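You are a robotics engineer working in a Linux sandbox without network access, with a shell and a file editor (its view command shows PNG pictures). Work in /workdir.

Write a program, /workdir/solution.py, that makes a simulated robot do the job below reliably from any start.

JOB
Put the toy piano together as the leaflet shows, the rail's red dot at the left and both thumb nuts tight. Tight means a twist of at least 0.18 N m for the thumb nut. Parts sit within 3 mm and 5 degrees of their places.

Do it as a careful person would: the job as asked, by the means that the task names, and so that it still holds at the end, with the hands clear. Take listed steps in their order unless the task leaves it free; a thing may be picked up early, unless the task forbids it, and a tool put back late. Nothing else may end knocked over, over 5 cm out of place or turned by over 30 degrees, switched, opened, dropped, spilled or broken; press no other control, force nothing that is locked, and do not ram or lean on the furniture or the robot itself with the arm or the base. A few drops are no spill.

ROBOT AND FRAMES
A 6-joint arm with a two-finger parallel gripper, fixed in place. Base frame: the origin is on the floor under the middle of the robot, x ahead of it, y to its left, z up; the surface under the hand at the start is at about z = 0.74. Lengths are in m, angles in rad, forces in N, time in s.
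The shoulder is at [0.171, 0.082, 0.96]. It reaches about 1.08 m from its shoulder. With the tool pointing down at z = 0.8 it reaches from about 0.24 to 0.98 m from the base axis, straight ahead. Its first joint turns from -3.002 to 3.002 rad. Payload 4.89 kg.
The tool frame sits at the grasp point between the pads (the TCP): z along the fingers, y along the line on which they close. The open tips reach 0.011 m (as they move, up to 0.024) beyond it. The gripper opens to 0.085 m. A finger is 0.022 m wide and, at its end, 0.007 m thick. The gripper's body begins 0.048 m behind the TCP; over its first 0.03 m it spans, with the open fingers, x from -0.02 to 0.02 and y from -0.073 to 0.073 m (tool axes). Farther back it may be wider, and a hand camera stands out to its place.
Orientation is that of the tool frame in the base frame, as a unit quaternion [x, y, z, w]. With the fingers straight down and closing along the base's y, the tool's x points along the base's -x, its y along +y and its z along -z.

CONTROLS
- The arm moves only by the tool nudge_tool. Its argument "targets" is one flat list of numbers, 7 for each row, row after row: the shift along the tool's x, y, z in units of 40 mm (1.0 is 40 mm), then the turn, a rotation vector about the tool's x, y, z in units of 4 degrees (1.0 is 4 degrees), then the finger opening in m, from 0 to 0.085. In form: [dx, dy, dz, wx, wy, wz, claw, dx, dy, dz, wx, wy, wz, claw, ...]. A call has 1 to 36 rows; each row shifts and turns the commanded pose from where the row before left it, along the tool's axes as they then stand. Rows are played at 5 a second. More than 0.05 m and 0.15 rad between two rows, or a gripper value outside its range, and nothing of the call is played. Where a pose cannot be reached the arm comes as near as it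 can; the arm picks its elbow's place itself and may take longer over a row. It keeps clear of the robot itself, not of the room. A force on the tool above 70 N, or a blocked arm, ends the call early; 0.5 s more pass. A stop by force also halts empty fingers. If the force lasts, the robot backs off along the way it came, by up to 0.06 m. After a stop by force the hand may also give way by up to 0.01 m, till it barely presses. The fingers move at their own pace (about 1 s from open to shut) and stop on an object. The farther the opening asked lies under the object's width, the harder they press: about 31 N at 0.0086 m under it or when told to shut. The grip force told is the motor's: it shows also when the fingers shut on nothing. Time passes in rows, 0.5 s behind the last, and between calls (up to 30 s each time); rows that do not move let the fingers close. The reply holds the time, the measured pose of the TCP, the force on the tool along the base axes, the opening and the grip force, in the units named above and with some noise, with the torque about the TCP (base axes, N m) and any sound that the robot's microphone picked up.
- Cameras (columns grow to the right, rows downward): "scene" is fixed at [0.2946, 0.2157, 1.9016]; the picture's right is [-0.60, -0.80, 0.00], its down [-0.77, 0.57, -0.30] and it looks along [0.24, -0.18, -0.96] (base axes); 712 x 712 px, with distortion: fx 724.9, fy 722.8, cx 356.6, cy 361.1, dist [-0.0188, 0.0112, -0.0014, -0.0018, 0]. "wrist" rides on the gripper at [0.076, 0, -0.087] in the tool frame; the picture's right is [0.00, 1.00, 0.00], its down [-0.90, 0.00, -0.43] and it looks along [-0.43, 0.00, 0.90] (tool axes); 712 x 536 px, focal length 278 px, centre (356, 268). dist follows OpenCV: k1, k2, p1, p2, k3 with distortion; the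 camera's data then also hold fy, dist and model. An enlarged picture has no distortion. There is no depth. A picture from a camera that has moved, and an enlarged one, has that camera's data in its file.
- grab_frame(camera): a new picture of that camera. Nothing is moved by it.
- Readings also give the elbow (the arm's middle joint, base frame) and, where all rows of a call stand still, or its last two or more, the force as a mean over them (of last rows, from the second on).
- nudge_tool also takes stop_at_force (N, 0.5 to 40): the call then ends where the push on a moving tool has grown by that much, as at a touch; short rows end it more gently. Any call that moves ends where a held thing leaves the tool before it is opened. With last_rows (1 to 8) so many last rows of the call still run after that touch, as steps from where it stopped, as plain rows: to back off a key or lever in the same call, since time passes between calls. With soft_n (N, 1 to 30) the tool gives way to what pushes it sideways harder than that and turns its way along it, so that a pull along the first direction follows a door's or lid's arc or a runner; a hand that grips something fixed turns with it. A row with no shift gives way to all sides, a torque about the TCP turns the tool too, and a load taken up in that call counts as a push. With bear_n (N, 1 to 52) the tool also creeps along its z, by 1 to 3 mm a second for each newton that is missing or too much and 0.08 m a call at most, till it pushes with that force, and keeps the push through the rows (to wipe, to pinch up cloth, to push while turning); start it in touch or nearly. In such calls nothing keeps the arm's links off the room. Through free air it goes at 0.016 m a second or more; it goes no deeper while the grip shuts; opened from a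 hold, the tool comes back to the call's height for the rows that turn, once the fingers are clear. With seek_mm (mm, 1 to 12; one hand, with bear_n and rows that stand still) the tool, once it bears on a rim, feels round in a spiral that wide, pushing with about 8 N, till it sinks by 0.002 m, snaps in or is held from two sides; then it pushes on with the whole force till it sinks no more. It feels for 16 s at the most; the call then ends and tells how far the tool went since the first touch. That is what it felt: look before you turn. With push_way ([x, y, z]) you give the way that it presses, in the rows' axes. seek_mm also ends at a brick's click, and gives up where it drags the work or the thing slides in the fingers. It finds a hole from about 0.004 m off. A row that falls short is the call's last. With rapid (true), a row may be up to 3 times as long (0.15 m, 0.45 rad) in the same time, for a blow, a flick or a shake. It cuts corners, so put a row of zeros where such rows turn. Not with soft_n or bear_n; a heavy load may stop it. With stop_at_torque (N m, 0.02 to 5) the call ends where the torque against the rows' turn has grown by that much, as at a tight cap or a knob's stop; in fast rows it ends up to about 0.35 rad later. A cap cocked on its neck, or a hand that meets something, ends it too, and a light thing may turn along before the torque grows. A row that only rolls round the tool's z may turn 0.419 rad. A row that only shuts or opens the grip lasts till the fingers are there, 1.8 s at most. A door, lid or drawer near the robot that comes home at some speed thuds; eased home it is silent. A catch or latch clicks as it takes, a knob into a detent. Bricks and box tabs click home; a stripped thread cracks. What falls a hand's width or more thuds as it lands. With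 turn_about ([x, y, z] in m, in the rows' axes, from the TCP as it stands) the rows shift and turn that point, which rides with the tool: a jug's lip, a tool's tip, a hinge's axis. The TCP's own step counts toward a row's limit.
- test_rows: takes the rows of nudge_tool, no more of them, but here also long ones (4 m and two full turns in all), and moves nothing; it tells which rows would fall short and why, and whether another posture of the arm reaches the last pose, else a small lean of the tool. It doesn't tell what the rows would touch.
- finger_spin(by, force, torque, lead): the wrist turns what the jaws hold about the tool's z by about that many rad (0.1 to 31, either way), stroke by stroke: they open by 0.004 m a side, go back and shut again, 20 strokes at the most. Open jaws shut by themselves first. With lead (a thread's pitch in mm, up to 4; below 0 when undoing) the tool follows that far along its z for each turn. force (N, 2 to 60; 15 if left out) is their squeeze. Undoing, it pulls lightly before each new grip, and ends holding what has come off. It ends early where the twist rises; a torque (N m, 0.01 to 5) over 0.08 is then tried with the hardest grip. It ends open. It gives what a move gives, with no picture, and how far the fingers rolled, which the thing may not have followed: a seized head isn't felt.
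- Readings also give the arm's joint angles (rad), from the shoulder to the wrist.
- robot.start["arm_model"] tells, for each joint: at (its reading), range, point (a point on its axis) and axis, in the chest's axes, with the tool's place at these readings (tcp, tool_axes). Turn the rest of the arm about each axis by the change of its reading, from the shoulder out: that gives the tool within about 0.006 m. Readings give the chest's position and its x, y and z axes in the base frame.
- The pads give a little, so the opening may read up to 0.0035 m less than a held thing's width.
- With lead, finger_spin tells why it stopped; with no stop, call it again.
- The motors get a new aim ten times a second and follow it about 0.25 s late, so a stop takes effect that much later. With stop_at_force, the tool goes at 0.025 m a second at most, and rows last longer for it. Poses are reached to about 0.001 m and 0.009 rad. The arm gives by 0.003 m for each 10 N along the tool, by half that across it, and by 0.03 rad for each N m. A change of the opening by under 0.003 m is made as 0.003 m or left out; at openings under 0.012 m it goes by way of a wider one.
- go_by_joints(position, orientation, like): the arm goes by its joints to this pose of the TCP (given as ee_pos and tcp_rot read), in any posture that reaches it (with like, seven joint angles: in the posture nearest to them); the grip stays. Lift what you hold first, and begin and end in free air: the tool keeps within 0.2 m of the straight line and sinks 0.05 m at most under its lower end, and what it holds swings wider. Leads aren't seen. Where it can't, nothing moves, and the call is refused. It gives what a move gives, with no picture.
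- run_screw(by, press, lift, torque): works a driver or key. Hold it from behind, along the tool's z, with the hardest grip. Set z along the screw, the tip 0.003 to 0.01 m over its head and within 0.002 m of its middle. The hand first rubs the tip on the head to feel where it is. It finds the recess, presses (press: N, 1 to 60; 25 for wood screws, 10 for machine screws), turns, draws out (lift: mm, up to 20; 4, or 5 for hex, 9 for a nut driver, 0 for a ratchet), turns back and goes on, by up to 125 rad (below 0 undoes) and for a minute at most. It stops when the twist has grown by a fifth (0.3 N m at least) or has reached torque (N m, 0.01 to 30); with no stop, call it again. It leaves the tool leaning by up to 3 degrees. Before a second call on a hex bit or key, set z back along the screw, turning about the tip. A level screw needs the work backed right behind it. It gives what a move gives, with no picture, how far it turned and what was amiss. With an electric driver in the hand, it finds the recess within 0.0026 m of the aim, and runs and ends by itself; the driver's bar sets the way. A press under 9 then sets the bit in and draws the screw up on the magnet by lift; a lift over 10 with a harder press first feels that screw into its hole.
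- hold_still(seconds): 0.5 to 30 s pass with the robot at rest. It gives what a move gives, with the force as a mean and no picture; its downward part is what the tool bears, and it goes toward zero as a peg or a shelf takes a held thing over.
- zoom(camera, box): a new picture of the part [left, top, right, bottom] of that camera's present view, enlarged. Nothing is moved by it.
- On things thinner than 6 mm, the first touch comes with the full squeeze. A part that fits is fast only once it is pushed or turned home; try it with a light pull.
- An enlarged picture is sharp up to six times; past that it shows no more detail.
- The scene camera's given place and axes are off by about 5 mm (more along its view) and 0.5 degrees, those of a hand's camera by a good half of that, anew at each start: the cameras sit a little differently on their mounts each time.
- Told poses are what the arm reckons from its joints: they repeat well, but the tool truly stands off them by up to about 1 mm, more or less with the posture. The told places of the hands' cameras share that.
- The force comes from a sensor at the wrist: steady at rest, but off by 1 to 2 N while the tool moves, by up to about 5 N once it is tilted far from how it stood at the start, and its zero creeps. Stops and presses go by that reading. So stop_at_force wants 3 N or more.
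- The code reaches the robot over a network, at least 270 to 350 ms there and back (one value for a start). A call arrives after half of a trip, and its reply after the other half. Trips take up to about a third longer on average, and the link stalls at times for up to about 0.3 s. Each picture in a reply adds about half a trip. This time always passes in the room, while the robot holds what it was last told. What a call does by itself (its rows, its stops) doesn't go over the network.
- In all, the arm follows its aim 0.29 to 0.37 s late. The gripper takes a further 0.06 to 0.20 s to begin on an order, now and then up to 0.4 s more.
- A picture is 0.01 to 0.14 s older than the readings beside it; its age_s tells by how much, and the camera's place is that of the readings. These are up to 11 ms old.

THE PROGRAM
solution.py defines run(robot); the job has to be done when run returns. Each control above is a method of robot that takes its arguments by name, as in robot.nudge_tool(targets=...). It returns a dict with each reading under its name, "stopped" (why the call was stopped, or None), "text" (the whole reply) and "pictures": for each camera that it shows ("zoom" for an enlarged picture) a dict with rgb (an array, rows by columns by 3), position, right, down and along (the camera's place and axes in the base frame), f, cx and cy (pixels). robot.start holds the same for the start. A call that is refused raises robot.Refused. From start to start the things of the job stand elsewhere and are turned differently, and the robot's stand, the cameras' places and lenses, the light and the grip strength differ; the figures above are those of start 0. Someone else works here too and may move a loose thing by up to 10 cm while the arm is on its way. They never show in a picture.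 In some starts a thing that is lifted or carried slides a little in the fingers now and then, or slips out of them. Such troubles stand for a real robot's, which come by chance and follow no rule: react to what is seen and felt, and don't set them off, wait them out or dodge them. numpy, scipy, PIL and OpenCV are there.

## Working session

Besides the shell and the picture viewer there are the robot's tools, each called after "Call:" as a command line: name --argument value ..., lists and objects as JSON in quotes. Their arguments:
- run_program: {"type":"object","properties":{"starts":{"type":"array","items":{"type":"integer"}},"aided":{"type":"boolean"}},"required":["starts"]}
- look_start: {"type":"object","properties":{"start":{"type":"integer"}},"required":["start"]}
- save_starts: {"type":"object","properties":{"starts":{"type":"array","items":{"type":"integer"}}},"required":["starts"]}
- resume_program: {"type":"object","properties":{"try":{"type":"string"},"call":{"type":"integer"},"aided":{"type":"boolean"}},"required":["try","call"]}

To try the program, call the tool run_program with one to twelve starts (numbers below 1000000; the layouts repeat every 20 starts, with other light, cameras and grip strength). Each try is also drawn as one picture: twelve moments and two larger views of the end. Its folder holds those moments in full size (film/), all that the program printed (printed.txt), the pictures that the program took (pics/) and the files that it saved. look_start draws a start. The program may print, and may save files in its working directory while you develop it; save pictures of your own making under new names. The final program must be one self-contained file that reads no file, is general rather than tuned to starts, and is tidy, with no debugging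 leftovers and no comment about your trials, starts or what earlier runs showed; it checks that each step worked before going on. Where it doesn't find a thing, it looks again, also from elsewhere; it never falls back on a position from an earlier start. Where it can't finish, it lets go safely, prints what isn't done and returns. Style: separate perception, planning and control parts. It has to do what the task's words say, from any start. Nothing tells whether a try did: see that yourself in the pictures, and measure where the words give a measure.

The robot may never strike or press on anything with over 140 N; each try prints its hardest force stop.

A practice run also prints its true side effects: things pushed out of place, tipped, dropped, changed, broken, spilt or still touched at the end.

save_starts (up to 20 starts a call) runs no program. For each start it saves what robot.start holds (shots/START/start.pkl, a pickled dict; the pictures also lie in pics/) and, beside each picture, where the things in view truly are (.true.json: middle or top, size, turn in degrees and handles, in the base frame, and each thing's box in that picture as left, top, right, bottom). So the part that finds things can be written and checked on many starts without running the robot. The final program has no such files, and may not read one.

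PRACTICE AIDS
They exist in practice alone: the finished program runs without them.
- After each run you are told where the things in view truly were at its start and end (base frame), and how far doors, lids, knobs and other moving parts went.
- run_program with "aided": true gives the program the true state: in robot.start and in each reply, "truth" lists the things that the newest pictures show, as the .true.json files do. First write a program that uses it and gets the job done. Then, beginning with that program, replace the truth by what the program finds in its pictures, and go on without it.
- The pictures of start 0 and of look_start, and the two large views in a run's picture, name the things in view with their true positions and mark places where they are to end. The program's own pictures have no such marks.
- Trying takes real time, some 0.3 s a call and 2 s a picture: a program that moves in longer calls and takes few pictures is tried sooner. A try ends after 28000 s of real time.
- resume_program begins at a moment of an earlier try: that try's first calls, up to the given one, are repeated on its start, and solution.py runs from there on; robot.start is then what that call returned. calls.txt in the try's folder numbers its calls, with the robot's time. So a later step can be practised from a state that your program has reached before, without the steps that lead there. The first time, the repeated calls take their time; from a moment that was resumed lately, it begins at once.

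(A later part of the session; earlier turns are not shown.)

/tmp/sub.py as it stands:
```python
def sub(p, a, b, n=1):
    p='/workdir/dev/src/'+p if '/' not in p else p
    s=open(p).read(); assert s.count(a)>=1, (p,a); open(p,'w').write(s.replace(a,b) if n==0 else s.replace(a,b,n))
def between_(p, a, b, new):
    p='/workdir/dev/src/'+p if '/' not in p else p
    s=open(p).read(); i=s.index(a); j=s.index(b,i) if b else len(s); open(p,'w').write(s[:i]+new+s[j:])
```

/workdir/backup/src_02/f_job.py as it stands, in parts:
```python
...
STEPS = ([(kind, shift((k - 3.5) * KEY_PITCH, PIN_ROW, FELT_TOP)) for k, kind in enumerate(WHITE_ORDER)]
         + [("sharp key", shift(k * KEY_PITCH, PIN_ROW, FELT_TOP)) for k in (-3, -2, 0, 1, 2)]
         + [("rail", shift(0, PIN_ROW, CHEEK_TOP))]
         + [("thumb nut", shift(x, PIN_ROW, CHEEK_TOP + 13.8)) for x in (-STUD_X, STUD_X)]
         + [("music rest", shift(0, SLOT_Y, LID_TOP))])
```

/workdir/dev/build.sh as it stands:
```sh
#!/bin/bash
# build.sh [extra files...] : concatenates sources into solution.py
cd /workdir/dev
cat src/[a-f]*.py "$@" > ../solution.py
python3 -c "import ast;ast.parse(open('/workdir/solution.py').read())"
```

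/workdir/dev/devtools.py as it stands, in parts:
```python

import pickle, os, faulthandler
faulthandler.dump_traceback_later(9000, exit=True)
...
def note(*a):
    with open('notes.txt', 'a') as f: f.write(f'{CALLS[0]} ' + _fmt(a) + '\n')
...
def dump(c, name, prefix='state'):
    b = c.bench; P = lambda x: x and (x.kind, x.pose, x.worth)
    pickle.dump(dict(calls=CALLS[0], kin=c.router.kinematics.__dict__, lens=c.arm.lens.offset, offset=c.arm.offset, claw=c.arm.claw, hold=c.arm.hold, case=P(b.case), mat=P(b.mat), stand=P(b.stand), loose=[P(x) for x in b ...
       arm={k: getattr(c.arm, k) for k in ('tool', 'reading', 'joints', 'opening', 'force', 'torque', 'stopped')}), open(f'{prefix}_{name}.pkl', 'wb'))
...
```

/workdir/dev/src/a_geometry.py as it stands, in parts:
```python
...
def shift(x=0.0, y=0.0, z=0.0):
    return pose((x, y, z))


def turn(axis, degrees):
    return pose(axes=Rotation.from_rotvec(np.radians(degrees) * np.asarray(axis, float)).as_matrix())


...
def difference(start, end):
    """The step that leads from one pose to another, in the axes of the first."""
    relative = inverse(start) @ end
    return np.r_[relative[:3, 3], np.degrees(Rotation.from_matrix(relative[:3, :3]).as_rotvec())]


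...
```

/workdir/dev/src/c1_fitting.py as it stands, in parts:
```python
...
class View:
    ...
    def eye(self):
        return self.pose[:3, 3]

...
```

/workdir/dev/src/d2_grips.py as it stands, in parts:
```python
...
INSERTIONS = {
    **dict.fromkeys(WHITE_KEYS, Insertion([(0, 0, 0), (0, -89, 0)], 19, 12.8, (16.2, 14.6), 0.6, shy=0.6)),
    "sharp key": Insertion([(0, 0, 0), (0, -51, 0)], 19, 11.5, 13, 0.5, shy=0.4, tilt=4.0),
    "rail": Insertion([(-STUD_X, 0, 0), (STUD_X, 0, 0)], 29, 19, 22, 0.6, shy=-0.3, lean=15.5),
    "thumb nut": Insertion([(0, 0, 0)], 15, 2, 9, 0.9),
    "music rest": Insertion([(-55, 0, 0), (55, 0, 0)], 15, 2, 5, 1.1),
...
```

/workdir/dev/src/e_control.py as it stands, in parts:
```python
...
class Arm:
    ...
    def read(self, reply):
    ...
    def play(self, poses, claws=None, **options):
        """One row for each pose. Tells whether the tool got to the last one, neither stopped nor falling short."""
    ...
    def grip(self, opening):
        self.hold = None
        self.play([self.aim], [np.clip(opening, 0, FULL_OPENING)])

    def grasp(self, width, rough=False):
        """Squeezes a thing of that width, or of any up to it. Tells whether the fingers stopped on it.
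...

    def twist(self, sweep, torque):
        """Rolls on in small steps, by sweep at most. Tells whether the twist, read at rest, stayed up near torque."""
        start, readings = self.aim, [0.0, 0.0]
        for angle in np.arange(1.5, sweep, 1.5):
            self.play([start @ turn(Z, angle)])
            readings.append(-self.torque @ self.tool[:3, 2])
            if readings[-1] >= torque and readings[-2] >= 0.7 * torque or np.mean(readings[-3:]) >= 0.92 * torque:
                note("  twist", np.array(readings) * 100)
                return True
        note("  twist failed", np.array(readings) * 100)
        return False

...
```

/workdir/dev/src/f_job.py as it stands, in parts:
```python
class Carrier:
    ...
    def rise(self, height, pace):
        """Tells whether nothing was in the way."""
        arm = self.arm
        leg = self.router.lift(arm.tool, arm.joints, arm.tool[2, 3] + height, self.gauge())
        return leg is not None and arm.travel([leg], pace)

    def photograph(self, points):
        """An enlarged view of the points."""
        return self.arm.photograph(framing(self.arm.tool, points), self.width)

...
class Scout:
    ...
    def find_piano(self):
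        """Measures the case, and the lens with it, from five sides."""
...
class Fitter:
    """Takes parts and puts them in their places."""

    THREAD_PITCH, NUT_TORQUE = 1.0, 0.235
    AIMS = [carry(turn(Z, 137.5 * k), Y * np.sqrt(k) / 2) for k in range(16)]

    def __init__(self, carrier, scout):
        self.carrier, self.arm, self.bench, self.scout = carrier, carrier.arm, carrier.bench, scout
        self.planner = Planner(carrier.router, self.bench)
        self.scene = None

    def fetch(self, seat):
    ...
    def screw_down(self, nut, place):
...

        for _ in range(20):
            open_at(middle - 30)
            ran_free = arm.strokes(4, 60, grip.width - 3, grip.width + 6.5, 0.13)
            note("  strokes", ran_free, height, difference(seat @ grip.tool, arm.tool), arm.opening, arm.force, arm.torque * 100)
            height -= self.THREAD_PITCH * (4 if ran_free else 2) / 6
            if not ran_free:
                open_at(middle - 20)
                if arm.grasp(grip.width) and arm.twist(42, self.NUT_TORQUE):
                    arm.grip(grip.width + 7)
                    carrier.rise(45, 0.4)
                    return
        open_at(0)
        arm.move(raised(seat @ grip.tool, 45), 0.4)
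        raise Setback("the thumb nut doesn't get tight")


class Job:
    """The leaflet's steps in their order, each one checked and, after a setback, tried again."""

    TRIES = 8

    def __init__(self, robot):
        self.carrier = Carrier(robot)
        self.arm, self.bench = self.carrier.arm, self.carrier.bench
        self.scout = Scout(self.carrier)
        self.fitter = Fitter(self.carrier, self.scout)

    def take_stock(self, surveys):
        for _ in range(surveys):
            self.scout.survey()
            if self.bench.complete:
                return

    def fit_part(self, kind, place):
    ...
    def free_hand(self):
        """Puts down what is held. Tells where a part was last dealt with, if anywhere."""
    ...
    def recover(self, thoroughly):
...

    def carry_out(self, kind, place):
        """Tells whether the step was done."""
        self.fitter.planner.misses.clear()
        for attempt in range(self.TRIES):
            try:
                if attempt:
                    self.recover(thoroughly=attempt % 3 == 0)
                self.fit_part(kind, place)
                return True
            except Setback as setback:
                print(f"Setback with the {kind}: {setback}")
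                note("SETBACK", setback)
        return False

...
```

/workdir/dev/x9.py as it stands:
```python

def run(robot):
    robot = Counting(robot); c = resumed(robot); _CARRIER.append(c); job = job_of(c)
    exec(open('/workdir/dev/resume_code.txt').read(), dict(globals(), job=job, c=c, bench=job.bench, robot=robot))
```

```bash
cd /workdir/dev; python3 - <<'E'
exec(open('/tmp/sub.py').read())
between_('e_control.py','    def twist(self, sweep, torque):','    def photograph(','''    def twist_at(self, target):
        """Goes to the target and reads, at rest, the twist about the tool's z."""
        self.play([target])
        return -self.torque @ self.tool[:3, 2]

    def tighten(self, width, sweep, torque):
        """Grips and rolls on in small steps, by sweep at most. Tells whether the twist rose to torque and stayed up."""
        zero = np.mean([self.twist_at(self.aim) for _ in range(4)])
        if self.grasp(width):
            start, twists = self.aim, [0.0, 0.0]
            for angle in np.arange(1.5, sweep, 1.5):
                twists.append(self.twist_at(start @ turn(Z, angle)) - zero)
                if twists[-1] >= torque and twists[-2] >= 0.7 * torque or np.mean(twists[-3:]) >= 0.92 * torque:
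                    note("  twist", zero * 100, np.array(twists) * 100)
                    return True
            note("  twist failed", zero * 100, np.array(twists) * 100)
        return False

''')
sub('f_job.py','if arm.grasp(grip.width) and arm.twist(42, self.NUT_TORQUE):','if arm.tighten(grip.width, 42, self.NUT_TORQUE):')
sub('f_job.py','1.0, 0.235','1.0, 0.23')
between_('f_job.py','    def carry_out(self, kind, place):',None,'''    def prepare(self, _attempt):
        self.scout.find_piano()
        self.take_stock(2)
        dump(self.carrier, "survey")

    def carry_out(self, name, kind, place):
        """Tells whether the step was done."""
        def action(attempt):
            if attempt:
                self.recover(thoroughly=attempt % 3 == 0)
            self.fit_part(kind, place)
            dump(self.carrier, len(self.bench.seated))

        note("==", name)
        self.fitter.planner.misses.clear()
        return persist(name, action, self.TRIES)

    def withdraw(self, _attempt):
        self.free_hand()
        self.carrier.rise(60, 0.6)


def persist(name, action, tries):
    """Calls action with the count of setbacks so far until it gets through. Tells whether it did.

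    A fit or a plan that fails for want of usable data is a setback like any other.
    """
    for attempt in range(tries):
        try:
            action(attempt)
            return True
        except (Setback, ValueError, cv2.error) as setback:
            print(f"Setback ({name}): {setback}")
            note("SETBACK", setback, *[traceback.format_exc()] * (not isinstance(setback, Setback)))
    return False


def run(robot):
    job = Job(robot)
    if persist("looking round", job.prepare, 3):
        for name, kind, place in STEPS:
            if not job.carry_out(name, kind, place):
                break
    persist("drawing back", job.withdraw, 3)
    left = [name for name, _, _ in STEPS[len(job.bench.seated):]]
    print("Not done: " + ", ".join(left) if left else "The piano is put together.")
''')
sub('f_job.py','TRIES = 8','TRIES = 12')
sub('/workdir/dev/devtools.py','import pickle, os, faulthandler','import pickle, os, faulthandler, traceback')
E
cat src/a_geometry.py | sed -n 1,175p; cat x8.py
```

```text
import collections
import copy
import functools
import itertools
import operator
import time

import cv2
import numpy as np
from scipy import ndimage
from scipy.spatial import ConvexHull
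from scipy.spatial.transform import Rotation

# =============================================================================
# Geometry. Lengths are in mm, angles in degrees, poses are 4 x 4 matrices.
# =============================================================================

X, Y, Z = np.eye(3)


def pose(position=(0, 0, 0), axes=None):
    matrix = np.eye(4)
    matrix[:3, 3] = position
    if axes is not None:
        matrix[:3, :3] = axes
    return matrix


def shift(x=0.0, y=0.0, z=0.0):
    return pose((x, y, z))


def turn(axis, degrees):
    return pose(axes=Rotation.from_rotvec(np.radians(degrees) * np.asarray(axis, float)).as_matrix())


def inverse(matrix):
    return pose(-matrix[:3, :3].T @ matrix[:3, 3], matrix[:3, :3].T)


def carry(matrix, points):
    return np.asarray(points, float) @ matrix[:3, :3].T + matrix[:3, 3]


def step(vector):
    """The pose for a shift (first three numbers) and a rotation vector (last three)."""
    return pose(vector[:3], Rotation.from_rotvec(np.radians(vector[3:])).as_matrix())


def difference(start, end):
    """The step that leads from one pose to another, in the axes of the first."""
    relative = inverse(start) @ end
    return np.r_[relative[:3, 3], np.degrees(Rotation.from_matrix(relative[:3, :3]).as_rotvec())]


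def nearest_rotation(matrix):
    left, _, right = np.linalg.svd(matrix)
    return left @ right


def unit(vector):
    return vector / np.linalg.norm(vector, axis=-1, keepdims=True)


def heading(vector):
    return np.degrees(np.arctan2(vector[1], vector[0]))


def wrapped(degrees):
    return (degrees + 180) % 360 - 180


def first(items):
    return next(filter(None, items), None)


def box(xs, ys, zs):
    return np.array(list(itertools.product(xs, ys, zs)), float)


def prism(outline, ends, axis):
    """Corners of a flat outline drawn out along one axis (0, 1 or 2)."""
    return np.array([np.insert(np.array(point, float), axis, end) for end in ends for point in outline])


def ring(x, y, radius, sides=16):
    angles = 2 * np.pi * (np.arange(sides) + 0.5) / sides
    return np.c_[x + radius * np.cos(angles), y + radius * np.sin(angles)]


class Solid:
    """The convex hull of some corners."""

    def __init__(self, corners):
        hull = ConvexHull(corners)
        self.corners, planes = hull.points[hull.vertices], hull.equations
        self.planes = planes[np.unique(planes.round(4) + 0.0, axis=0, return_index=True)[1]]

    def distance(self, points):
        """Negative inside; outside, at most the true distance."""
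        return (points @ self.planes[:, :3].T + self.planes[:, 3]).max(axis=-1)

    def edges(self):
        """Two corner numbers and two face normals for each edge."""
        on_face = np.abs(self.corners @ self.planes[:, :3].T + self.planes[:, 3]) < 1e-4
        for a, b in itertools.combinations(range(len(self.planes)), 2):
            shared = np.flatnonzero(on_face[:, a] & on_face[:, b])
            if len(shared) == 2:
                yield shared[0], shared[1], self.planes[a, :3], self.planes[b, :3]

    def hides(self, eye, points, margin):
        """Whether the sight lines from the eye to the points pass through the solid, grown by margin."""
        at_eye = self.planes[:, :3] @ eye + self.planes[:, 3] - margin
        slope = (points - eye) @ self.planes[:, :3].T
        slope[np.abs(slope) < 1e-9] = 1e-9
        crossing = -at_eye / slope
        enters = np.where(slope < 0, crossing, 0).max(axis=1)
        leaves = np.where(slope > 0, crossing, 1).min(axis=1)
        return np.maximum(enters, 0) < np.minimum(leaves, 1)


class Shape:
    """Convex solids with points along their visible edges and along outlines drawn on their faces.

    Spots tell one side from another: two points, their face's normal, and 1 if the first is poorer in blue, else -1.
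    """

    def __init__(self, solids, marks=(), spots=(), spacing=2.5):
        self.spots = spots
        self.solids = [Solid(corners) for corners in solids]
        self.corners = np.vstack([solid.corners for solid in self.solids])
        self.low, self.high = self.corners.min(axis=0), self.corners.max(axis=0)
        self.middle = (self.low + self.high) / 2
        self.radius = np.linalg.norm(self.high - self.low) / 2
        lines = [(solid.corners[i], solid.corners[j], one, other)
                 for solid in self.solids for i, j, one, other in solid.edges()]
        for outline, normal in marks:
            lines += [(a, b, normal, normal) for a, b in zip(outline, np.roll(outline, 1, axis=0))]
        rows = []
        for a, b, one, other in lines:
            count = max(1, round(np.linalg.norm(b - a) / spacing))
            rows += [(a + (b - a) * (k + 0.5) / count, unit(b - a), one, other) for k in range(count)]
        points, along, one, other = np.array(rows).transpose(1, 0, 2)
        free = np.ones(len(points), bool)
        for face, neighbour in ((one, other), (other, one)):
            inward = np.cross(face, along)
            inward *= -np.sign((inward * neighbour).sum(axis=1, keepdims=True).round(6))
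            free &= self.distance(points + 0.1 * face + 0.2 * inward) > 0
        self.points, self.along, self.normals = points, along, np.stack([one, other], 1)
        self.keep(free)

    def joined(self, other, place):
        """This shape with another one fixed to it at a place."""
        whole, axes = copy.copy(self), place[:3, :3]
        whole.solids = self.solids + [Solid(carry(place, solid.corners)) for solid in other.solids]
        whole.points = np.vstack([self.points, carry(place, other.points)])
        whole.along = np.vstack([self.along, other.along @ axes.T])
        whole.normals = np.vstack([self.normals, other.normals @ axes.T])
        return whole

    def keep(self, chosen):
        self.points, self.along, self.normals = self.points[chosen], self.along[chosen], self.normals[chosen]

    def distance(self, points):
        return np.min([solid.distance(points) for solid in self.solids], axis=0)

    def hides(self, eye, points, margin):
        hidden = np.zeros(len(points), bool)
        sight = unit(points - eye)
        near = np.linalg.norm(np.cross(sight, self.middle - eye), axis=1) < self.radius + abs(margin)
        if near.any():
            hidden[near] = np.any([solid.hides(eye, points[near], margin) for solid in self.solids], axis=0)
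        return hidden

import random as _random
_INJ = dict(steps=set(), R=None)
_travel = Arm.travel
def _inj_travel(self, legs, pace=1.0, claw=None):
    c = _CARRIER[0]; n = len(c.bench.seated)
    if self.hold is not None and c.load and len(legs) == 3 and n in _INJ['steps']:
        rows, start = [], self.tool
        for leg in legs: rows += self.paced(start, leg, pace); start = leg[-1]
        if len(rows) > 4:
            _INJ['steps'].discard(n)
            k = _INJ['R'].randrange(2, len(rows) + 1); rows = (rows + rows[-1:] * 2)[:k + 2]; k = max(0, k - 2)
            self.hold = None
            self.play(rows, [self.claw] * k + [min(85, c.width + 8)] * (len(rows) - k))
            note('SETBACK-INJECT', c.load.kind, carry(inverse(c.bench.case.pose), c.held.middle))
            raise Setback('the part was let go (test)')
    return _travel(self, legs, pace, claw)
Arm.travel = _inj_travel
_run2 = run
def run(robot):
    R = _INJ['R'] = _random.Random(int(abs(robot.start['pictures']['scene']['position'][0]) * 1e5))
    _INJ['steps'] = {R.randrange(8), R.randrange(8, 13), R.choice([14, 15]), R.choice([13, 16])}
    note('inject at', sorted(_INJ['steps']))
    _run2(robot)
```

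```bash
cd /workdir/dev; cat > resume_code.txt <<'E'
for name, kind, place in STEPS[len(bench.seated):]:
    if not job.carry_out(name, kind, place): break
persist('back', job.withdraw, 3)
E
./build.sh devtools.py x9.py
```

```text
(no output)
```

Call:
resume_program --try "032_start428" --call 438

```text
start 428: the program ran to its end; ended at 1550 s after 185 calls; force stops 0; side effects: none; picture: runs/037_start428/film.png
truly, at the start (base frame, m): toy piano case middle [0.463, -0.561, 0.819], turned -135.0 degrees; right-notched piano key middle [0.332, -0.466, 0.75], turned 40.0 degrees; twin-notched piano key middle [0.52, -0.406, 0.757], turned -138.0 degrees; left-notched piano key middle [0.643, -0.283, 0.757], turned 36.0 degrees; right-notched piano key middle [0.655, -0.4, 0.757], turned 134.0 degrees; twin-notched piano key middle [0.187, -0.745, 0.757], turned -133.0 degrees; twin-notched piano key middle [0.609, -0.323, 0.757], turned -137.0 degrees; left-notched piano key middle [0.3, -0.628, 0.757], turned 37.0 degrees; plain piano key middle [0.226, -0.707, 0.757], turned -137.0 degrees; sharp piano key middle [0.729, -0.317, 0.763], turned -49.0 degrees; sharp piano key middle [0.704, -0.228, 0.763], turned -136.0 degrees; sharp piano key middle [0.781, -0.2, 0.745], turned 68.0 degrees; sharp piano key middle [0.158, -0.832, 0.763], turned 170.0 degrees; sharp piano key middle [0.068, -0.758, 0.762], turned 28.0 degrees; key rail middle [0.26, -0.866, 0.756], turned -127.0 degrees; music rest middle [0.668, -0.427, 0.787], turned -135.0 degrees
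truly, at the end (base frame, m): toy piano case middle [0.462, -0.561, 0.819], turned -135.0 degrees; right-notched piano key middle [0.496, -0.478, 0.773], turned -135.0 degrees; twin-notched piano key middle [0.479, -0.495, 0.773], turned -135.0 degrees; left-notched piano key middle [0.396, -0.577, 0.773], turned -135.0 degrees; right-notched piano key middle [0.446, -0.527, 0.773], turned -135.0 degrees; twin-notched piano key middle [0.412, -0.561, 0.773], turned -135.0 degrees; twin-notched piano key middle [0.429, -0.545, 0.773], turned -135.0 degrees; left-notched piano key middle [0.462, -0.511, 0.773], turned -135.0 degrees; plain piano key middle [0.379, -0.594, 0.773], turned -135.0 degrees; sharp piano key middle [0.503, -0.502, 0.779], turned -135.0 degrees; sharp piano key middle [0.487, -0.519, 0.779], turned -135.0 degrees; sharp piano key middle [0.42, -0.585, 0.779], turned -135.0 degrees; sharp piano key middle [0.453, -0.552, 0.779], turned -135.0 degrees; sharp piano key middle [0.437, -0.568, 0.779], turned -135.0 degrees; key rail middle [0.471, -0.57, 0.79], turned -135.0 degrees; music rest middle [0.515, -0.613, 0.915], turned -135.0 degrees
```

```bash
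cd /workdir/runs; d=$(ls -d 0* | tail -1); grep -v -E "strokes True|STOP" $d/notes.txt | cut -c1-170
```

```text
438 == rail
440 seen rail 0.88 [-0.1 0.4 0.5 0.0 0.1 0.1] None 18.00
443   still 0.78 0.58 [-0.15 -0.21 0.39 -0.00 0.04 0.00]
445 take False [-0.03 -0.00 0.45 0.00 0.17 -0.00] 0.10 [0.5 -0.8 0.6]
448   held 0.85 [0.20 -0.02 -0.04 -0.01 0.11 0.01] [0.20 -0.10 -0.50]
448   case 0.74 0.21 [-0.18 -0.36 -0.06 0.00 0.00 0.01]
450   low [0.2 0.6 19.7 0.2 0.7 19.6] [0.30 -0.50 0.50] [0.07 0.08 0.01]
451   held 0.84 [0.05 -0.01 -0.09 -0.00 -0.16 -0.02] [0.30 -0.50 0.50]
451   verify [20.1 19.7]
454   check 0.89 [-0.1 -0.1 0.7 1.9 -0.0 0.1]
454 == left thumb nut
456 seen thumb nut 0.76 [-0.32 -0.01 -0.00 0.00 -0.01 0.14] None 18.00
458   still 0.69 0.34 [0.17 0.24 0.03 -0.00 0.00 0.01]
460 take False [-0.24 -0.00 -0.20 0.00 0.11 -0.00] 0.70 [0.10 0.10 0.20]
463   held 0.62 [-0.36 -0.04 -0.20 -0.03 -0.18 0.00] [0.50 -0.10 -0.40]
463   case 0.54 0.07 [0.0 -0.6 -0.0 -0.0 0.0 -0.0]
465   low [-0.1 -0.4 4.9] [0.6 0.1 0.5] [0.02 0.06 0.03]
466   held 0.69 [-0.14 -0.00 -0.05 0.00 0.01 -0.00] [0.6 0.1 0.5]
466   verify [4.7]
512   strokes False -1.94 [0.4 -0.4 -0.2 0.1 0.2 26.0] 25.70 [1.0 -0.2 0.0] [4.0 12.0 -5.0]
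523   twist -0.98 [0.0 0.0 19.0 18.0 19.0 24.0]
526   check 0.78 [0.1 0.2 -1.6 1.2 -0.5 4.7]
526 == right thumb nut
528 seen thumb nut 0.84 [-0.3 0.6 0.0 0.0 -0.0 -0.3] None 18.00
531   still 0.80 0.34 [0.00 -0.24 0.01 0.03 0.02 -0.11]
533 take False [-0.6 0.0 0.0 -0.0 0.2 -0.0] -0.10 [0.5 0.4 0.7]
536   held 0.74 [0.17 -0.00 0.06 -0.00 -0.05 0.00] [0.6 -0.2 -0.2]
536   case 0.62 0.06 [-0.1 0.6 0.0 0.0 0.0 -0.0]
538   low [0.3 -0.3 11.3] [1.0 -0.5 0.5] [0.04 0.14 0.01]
539   push [11.0] [0.6 0.0 0.0]
541   held 0.73 [0.02 -0.00 0.01 -0.00 -0.04 0.00] [0.4 -0.2 -0.6]
541   case 0.63 0.06 [-0.05 0.09 0.01 0.00 0.00 0.01]
544   low [0.1 0.3 10.3] [1.5 -1.1 0.5] [0.02 0.07 0.00]
545   push [4.7] [1.0 -2.2 4.8]
546   held 0.77 [-0.22 0.04 -0.28 -0.03 -0.32 0.01] [1.0 -2.2 4.8]
546   verify [5.2]
580   strokes False -1.45 [0.7 0.2 -0.2 0.2 0.1 -25.2] 25.10 [0.2 0.8 0.1] [2.0 5.0 -22.0]
595   twist -0.71 [0.0 0.0 3.7 0.7 0.7 7.8 13.7 18.7 20.7 23.7]
598   check 0.77 [0.00 -0.00 -0.15 0.01 -0.00 -0.12]
598 == music rest
600 seen music rest 0.64 [0.6 -0.3 0.0 0.0 -0.0 -0.1] None 18.00
604   still 0.64 0.30 [-0.6 0.0 0.0 -0.0 -0.0 -0.1]
606 take False [-0.00 0.00 0.20 -0.00 0.04 -0.00] -0.10 [0.40 0.10 0.20]
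609   held 0.75 [1.1 -0.0 -0.2 -0.1 0.2 -0.0] [0.00 0.10 -0.40]
609   case 0.58 0.26 [-0.1 -0.8 0.0 -0.0 0.0 0.0]
617   low [-0.4 -0.4 2.9 -0.4 -0.0 2.5] [0.30 0.10 -0.30] [-0.01 0.03 0.01]
618   held 0.69 [0.05 -0.00 -0.00 -0.00 -0.01 0.00] [0.30 0.10 -0.30]
618   verify [2.5 2.2]
621   check 0.74 [-0.5 0.6 2.2 0.5 -0.7 0.2]
```

```bash
cd /workdir/dev; cat > resume_code.txt <<'E'
way = INSERTIONS['rail']; true_poised = way.poised
errors = iter([turn(Z, 1.2) @ shift(y=2.2), turn(Z, -1.2) @ shift(y=2.2), shift(x=2.0), shift(y=-2.0), shift(y=2.2), shift(x=-1.2), shift(y=-1.2), shift(y=1.2)] + [np.eye(4)] * 20)
cur = [np.eye(4)]
def poised(height, aside=np.zeros(3), dip=0):
    if height == way.entry: cur[0] = next(errors); note('ERR', difference(np.eye(4), cur[0]))
    return cur[0] @ true_poised(height, np.zeros(3), dip)
way.poised = poised
job.carry_out(*STEPS[13])
E
```

```text
(no output)
```

Call:
resume_program --try "032_start428" --call 438

```text
start 428: the program ran to its end; ended at 1075 s after 64 calls; force stops 0; side effects: none; picture: runs/038_start428/film.png
truly, at the start (base frame, m): toy piano case middle [0.463, -0.561, 0.819], turned -135.0 degrees; right-notched piano key middle [0.332, -0.466, 0.75], turned 40.0 degrees; twin-notched piano key middle [0.52, -0.406, 0.757], turned -138.0 degrees; left-notched piano key middle [0.643, -0.283, 0.757], turned 36.0 degrees; right-notched piano key middle [0.655, -0.4, 0.757], turned 134.0 degrees; twin-notched piano key middle [0.187, -0.745, 0.757], turned -133.0 degrees; twin-notched piano key middle [0.609, -0.323, 0.757], turned -137.0 degrees; left-notched piano key middle [0.3, -0.628, 0.757], turned 37.0 degrees; plain piano key middle [0.226, -0.707, 0.757], turned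 -137.0 degrees; sharp piano key middle [0.729, -0.317, 0.763], turned -49.0 degrees; sharp piano key middle [0.704, -0.228, 0.763], turned -136.0 degrees; sharp piano key middle [0.781, -0.2, 0.745], turned 68.0 degrees; sharp piano key middle [0.158, -0.832, 0.763], turned 170.0 degrees; sharp piano key middle [0.068, -0.758, 0.762], turned 28.0 degrees; key rail middle [0.26, -0.866, 0.756], turned -127.0 degrees; music rest middle [0.668, -0.427, 0.787], turned -135.0 degrees
truly, at the end (base frame, m): toy piano case middle [0.463, -0.561, 0.819], turned -135.0 degrees; right-notched piano key middle [0.496, -0.478, 0.773], turned -135.0 degrees; twin-notched piano key middle [0.48, -0.495, 0.773], turned -135.0 degrees; left-notched piano key middle [0.396, -0.578, 0.773], turned -135.0 degrees; right-notched piano key middle [0.446, -0.528, 0.773], turned -135.0 degrees; twin-notched piano key middle [0.413, -0.561, 0.773], turned -135.0 degrees; twin-notched piano key middle [0.43, -0.545, 0.773], turned -135.0 degrees; left-notched piano key middle [0.463, -0.512, 0.773], turned -135.0 degrees; plain piano key middle [0.38, -0.595, 0.773], turned -135.0 degrees; sharp piano key middle [0.503, -0.502, 0.779], turned -135.0 degrees; sharp piano key middle [0.487, -0.519, 0.779], turned -135.0 degrees; sharp piano key middle [0.42, -0.585, 0.779], turned -135.0 degrees; sharp piano key middle [0.454, -0.552, 0.779], turned -135.0 degrees; sharp piano key middle [0.437, -0.568, 0.779], turned -135.0 degrees; key rail middle [0.472, -0.571, 0.79], turned -135.0 degrees; music rest middle [0.668, -0.427, 0.787], turned -135.0 degrees
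```

```bash
cd /workdir/runs; d=$(ls -d 0* | tail -1); grep -v -E "strokes True|STOP" $d/notes.txt | cut -c1-170
```

```text
438 == rail
440 seen rail 0.88 [-0.2 0.4 0.5 0.0 0.1 0.0] None 18.00
442   still 0.78 0.57 [-0.07 -0.09 0.39 0.01 0.05 0.01]
444 take False [-0.13 -0.00 -0.14 -0.00 -0.17 0.00] 0.10 [0.20 -0.40 0.10]
447   held 0.83 [-0.15 -0.02 -0.15 -0.01 -0.32 -0.02] [0.2 -0.7 -0.7]
447   case 0.73 0.21 [-0.10 -0.22 -0.03 0.00 0.00 0.02]
447 ERR [-0.0 2.2 0.0 0.0 0.0 1.2]
449   low [-0.4 0.2 23.0 -0.5 5.0 23.5] [0.2 -0.7 0.2] [0.04 0.13 0.01]
450   push [23.1 23.0] [-0.4 1.3 7.3]
452   held 0.83 [0.1 -0.1 -0.7 -0.3 2.3 -0.3] [-0.20 -0.50 -0.50]
452   case 0.71 0.18 [-0.17 -0.16 -0.03 0.00 0.00 0.00]
453 ERR [0.0 2.2 0.0 0.0 0.0 -1.2]
460   low [0.4 4.9 24.2 0.3 0.5 23.6] [0.3 -1.1 0.4] [0.16 -0.02 0.01]
461   push [22.5 24.0] [0.2 -1.1 -0.6]
463   held 0.85 [-0.1 -0.0 -0.4 -0.1 -2.7 0.4] [0.5 -0.7 -1.5]
463   case 0.70 0.19 [-0.02 0.03 0.03 0.00 -0.00 0.02]
463 ERR [2.0 0.0 0.0 0.0 0.0 0.0]
471   low [2.3 0.4 27.4 2.3 -0.2 27.4] [0.5 -0.6 -0.1] [0.12 0.08 -0.02]
473   held 0.85 [-0.01 -0.00 -0.01 -0.00 -0.10 0.01] [0.5 -0.2 -1.3]
473   case 0.72 0.18 [0.00 -0.02 -0.06 0.00 0.00 0.02]
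473 ERR [0.0 -2.0 0.0 0.0 0.0 0.0]
481   low [0.0 -1.5 22.7 0.0 -0.3 22.5] [0.4 -1.4 0.3] [0.10 -0.01 0.06]
482   push [22.8 22.2] [3.0 -2.3 5.7]
484   held 0.84 [0.1 0.1 -0.1 0.1 -3.6 -0.3] [-1.1 -3.5 -2.1]
484   case 0.71 0.18 [-0.08 0.20 -0.04 0.00 0.00 0.01]
485 ERR [0.0 2.2 0.0 0.0 0.0 0.0]
489   low [-0.4 2.4 27.7 -0.4 2.1 27.6] [0.2 -0.8 0.4] [0.10 0.11 -0.01]
491   held 0.84 [0.01 0.00 0.02 -0.02 -0.06 0.11] [0.6 -0.8 -0.6]
491   case 0.75 0.19 [-0.24 0.05 -0.03 0.00 0.00 0.00]
491 ERR [-1.2 0.0 0.0 0.0 0.0 0.0]
493   low [-1.1 0.3 26.4 -1.1 0.3 25.7] [-0.6 -1.7 -1.5] [0.16 0.10 0.03]
495   held 0.84 [0.00 -0.00 0.02 -0.01 -0.07 0.05] [0.5 -0.6 -1.2]
495   case 0.73 0.19 [0.09 -0.18 0.03 0.00 -0.00 0.03]
495 ERR [0.0 -1.2 0.0 0.0 0.0 0.0]
498   low [0.1 0.5 20.4 0.1 0.7 20.8] [0.9 -1.2 -0.2] [0.10 -0.01 0.07]
499   held 0.84 [0.05 -0.00 -0.02 -0.00 -0.00 0.03] [0.9 -1.2 -0.2]
499   verify [20.3 20.6]
502   check 0.85 [-0.1 0.1 0.9 -0.1 -0.0 0.0]
```

```bash
cd /workdir/dev; cp -r src ../backup/src_09; ./build.sh devtools.py; python3 -c "import runpy; runpy.run_path('/workdir/solution.py')"
```

```text
(no output)
```

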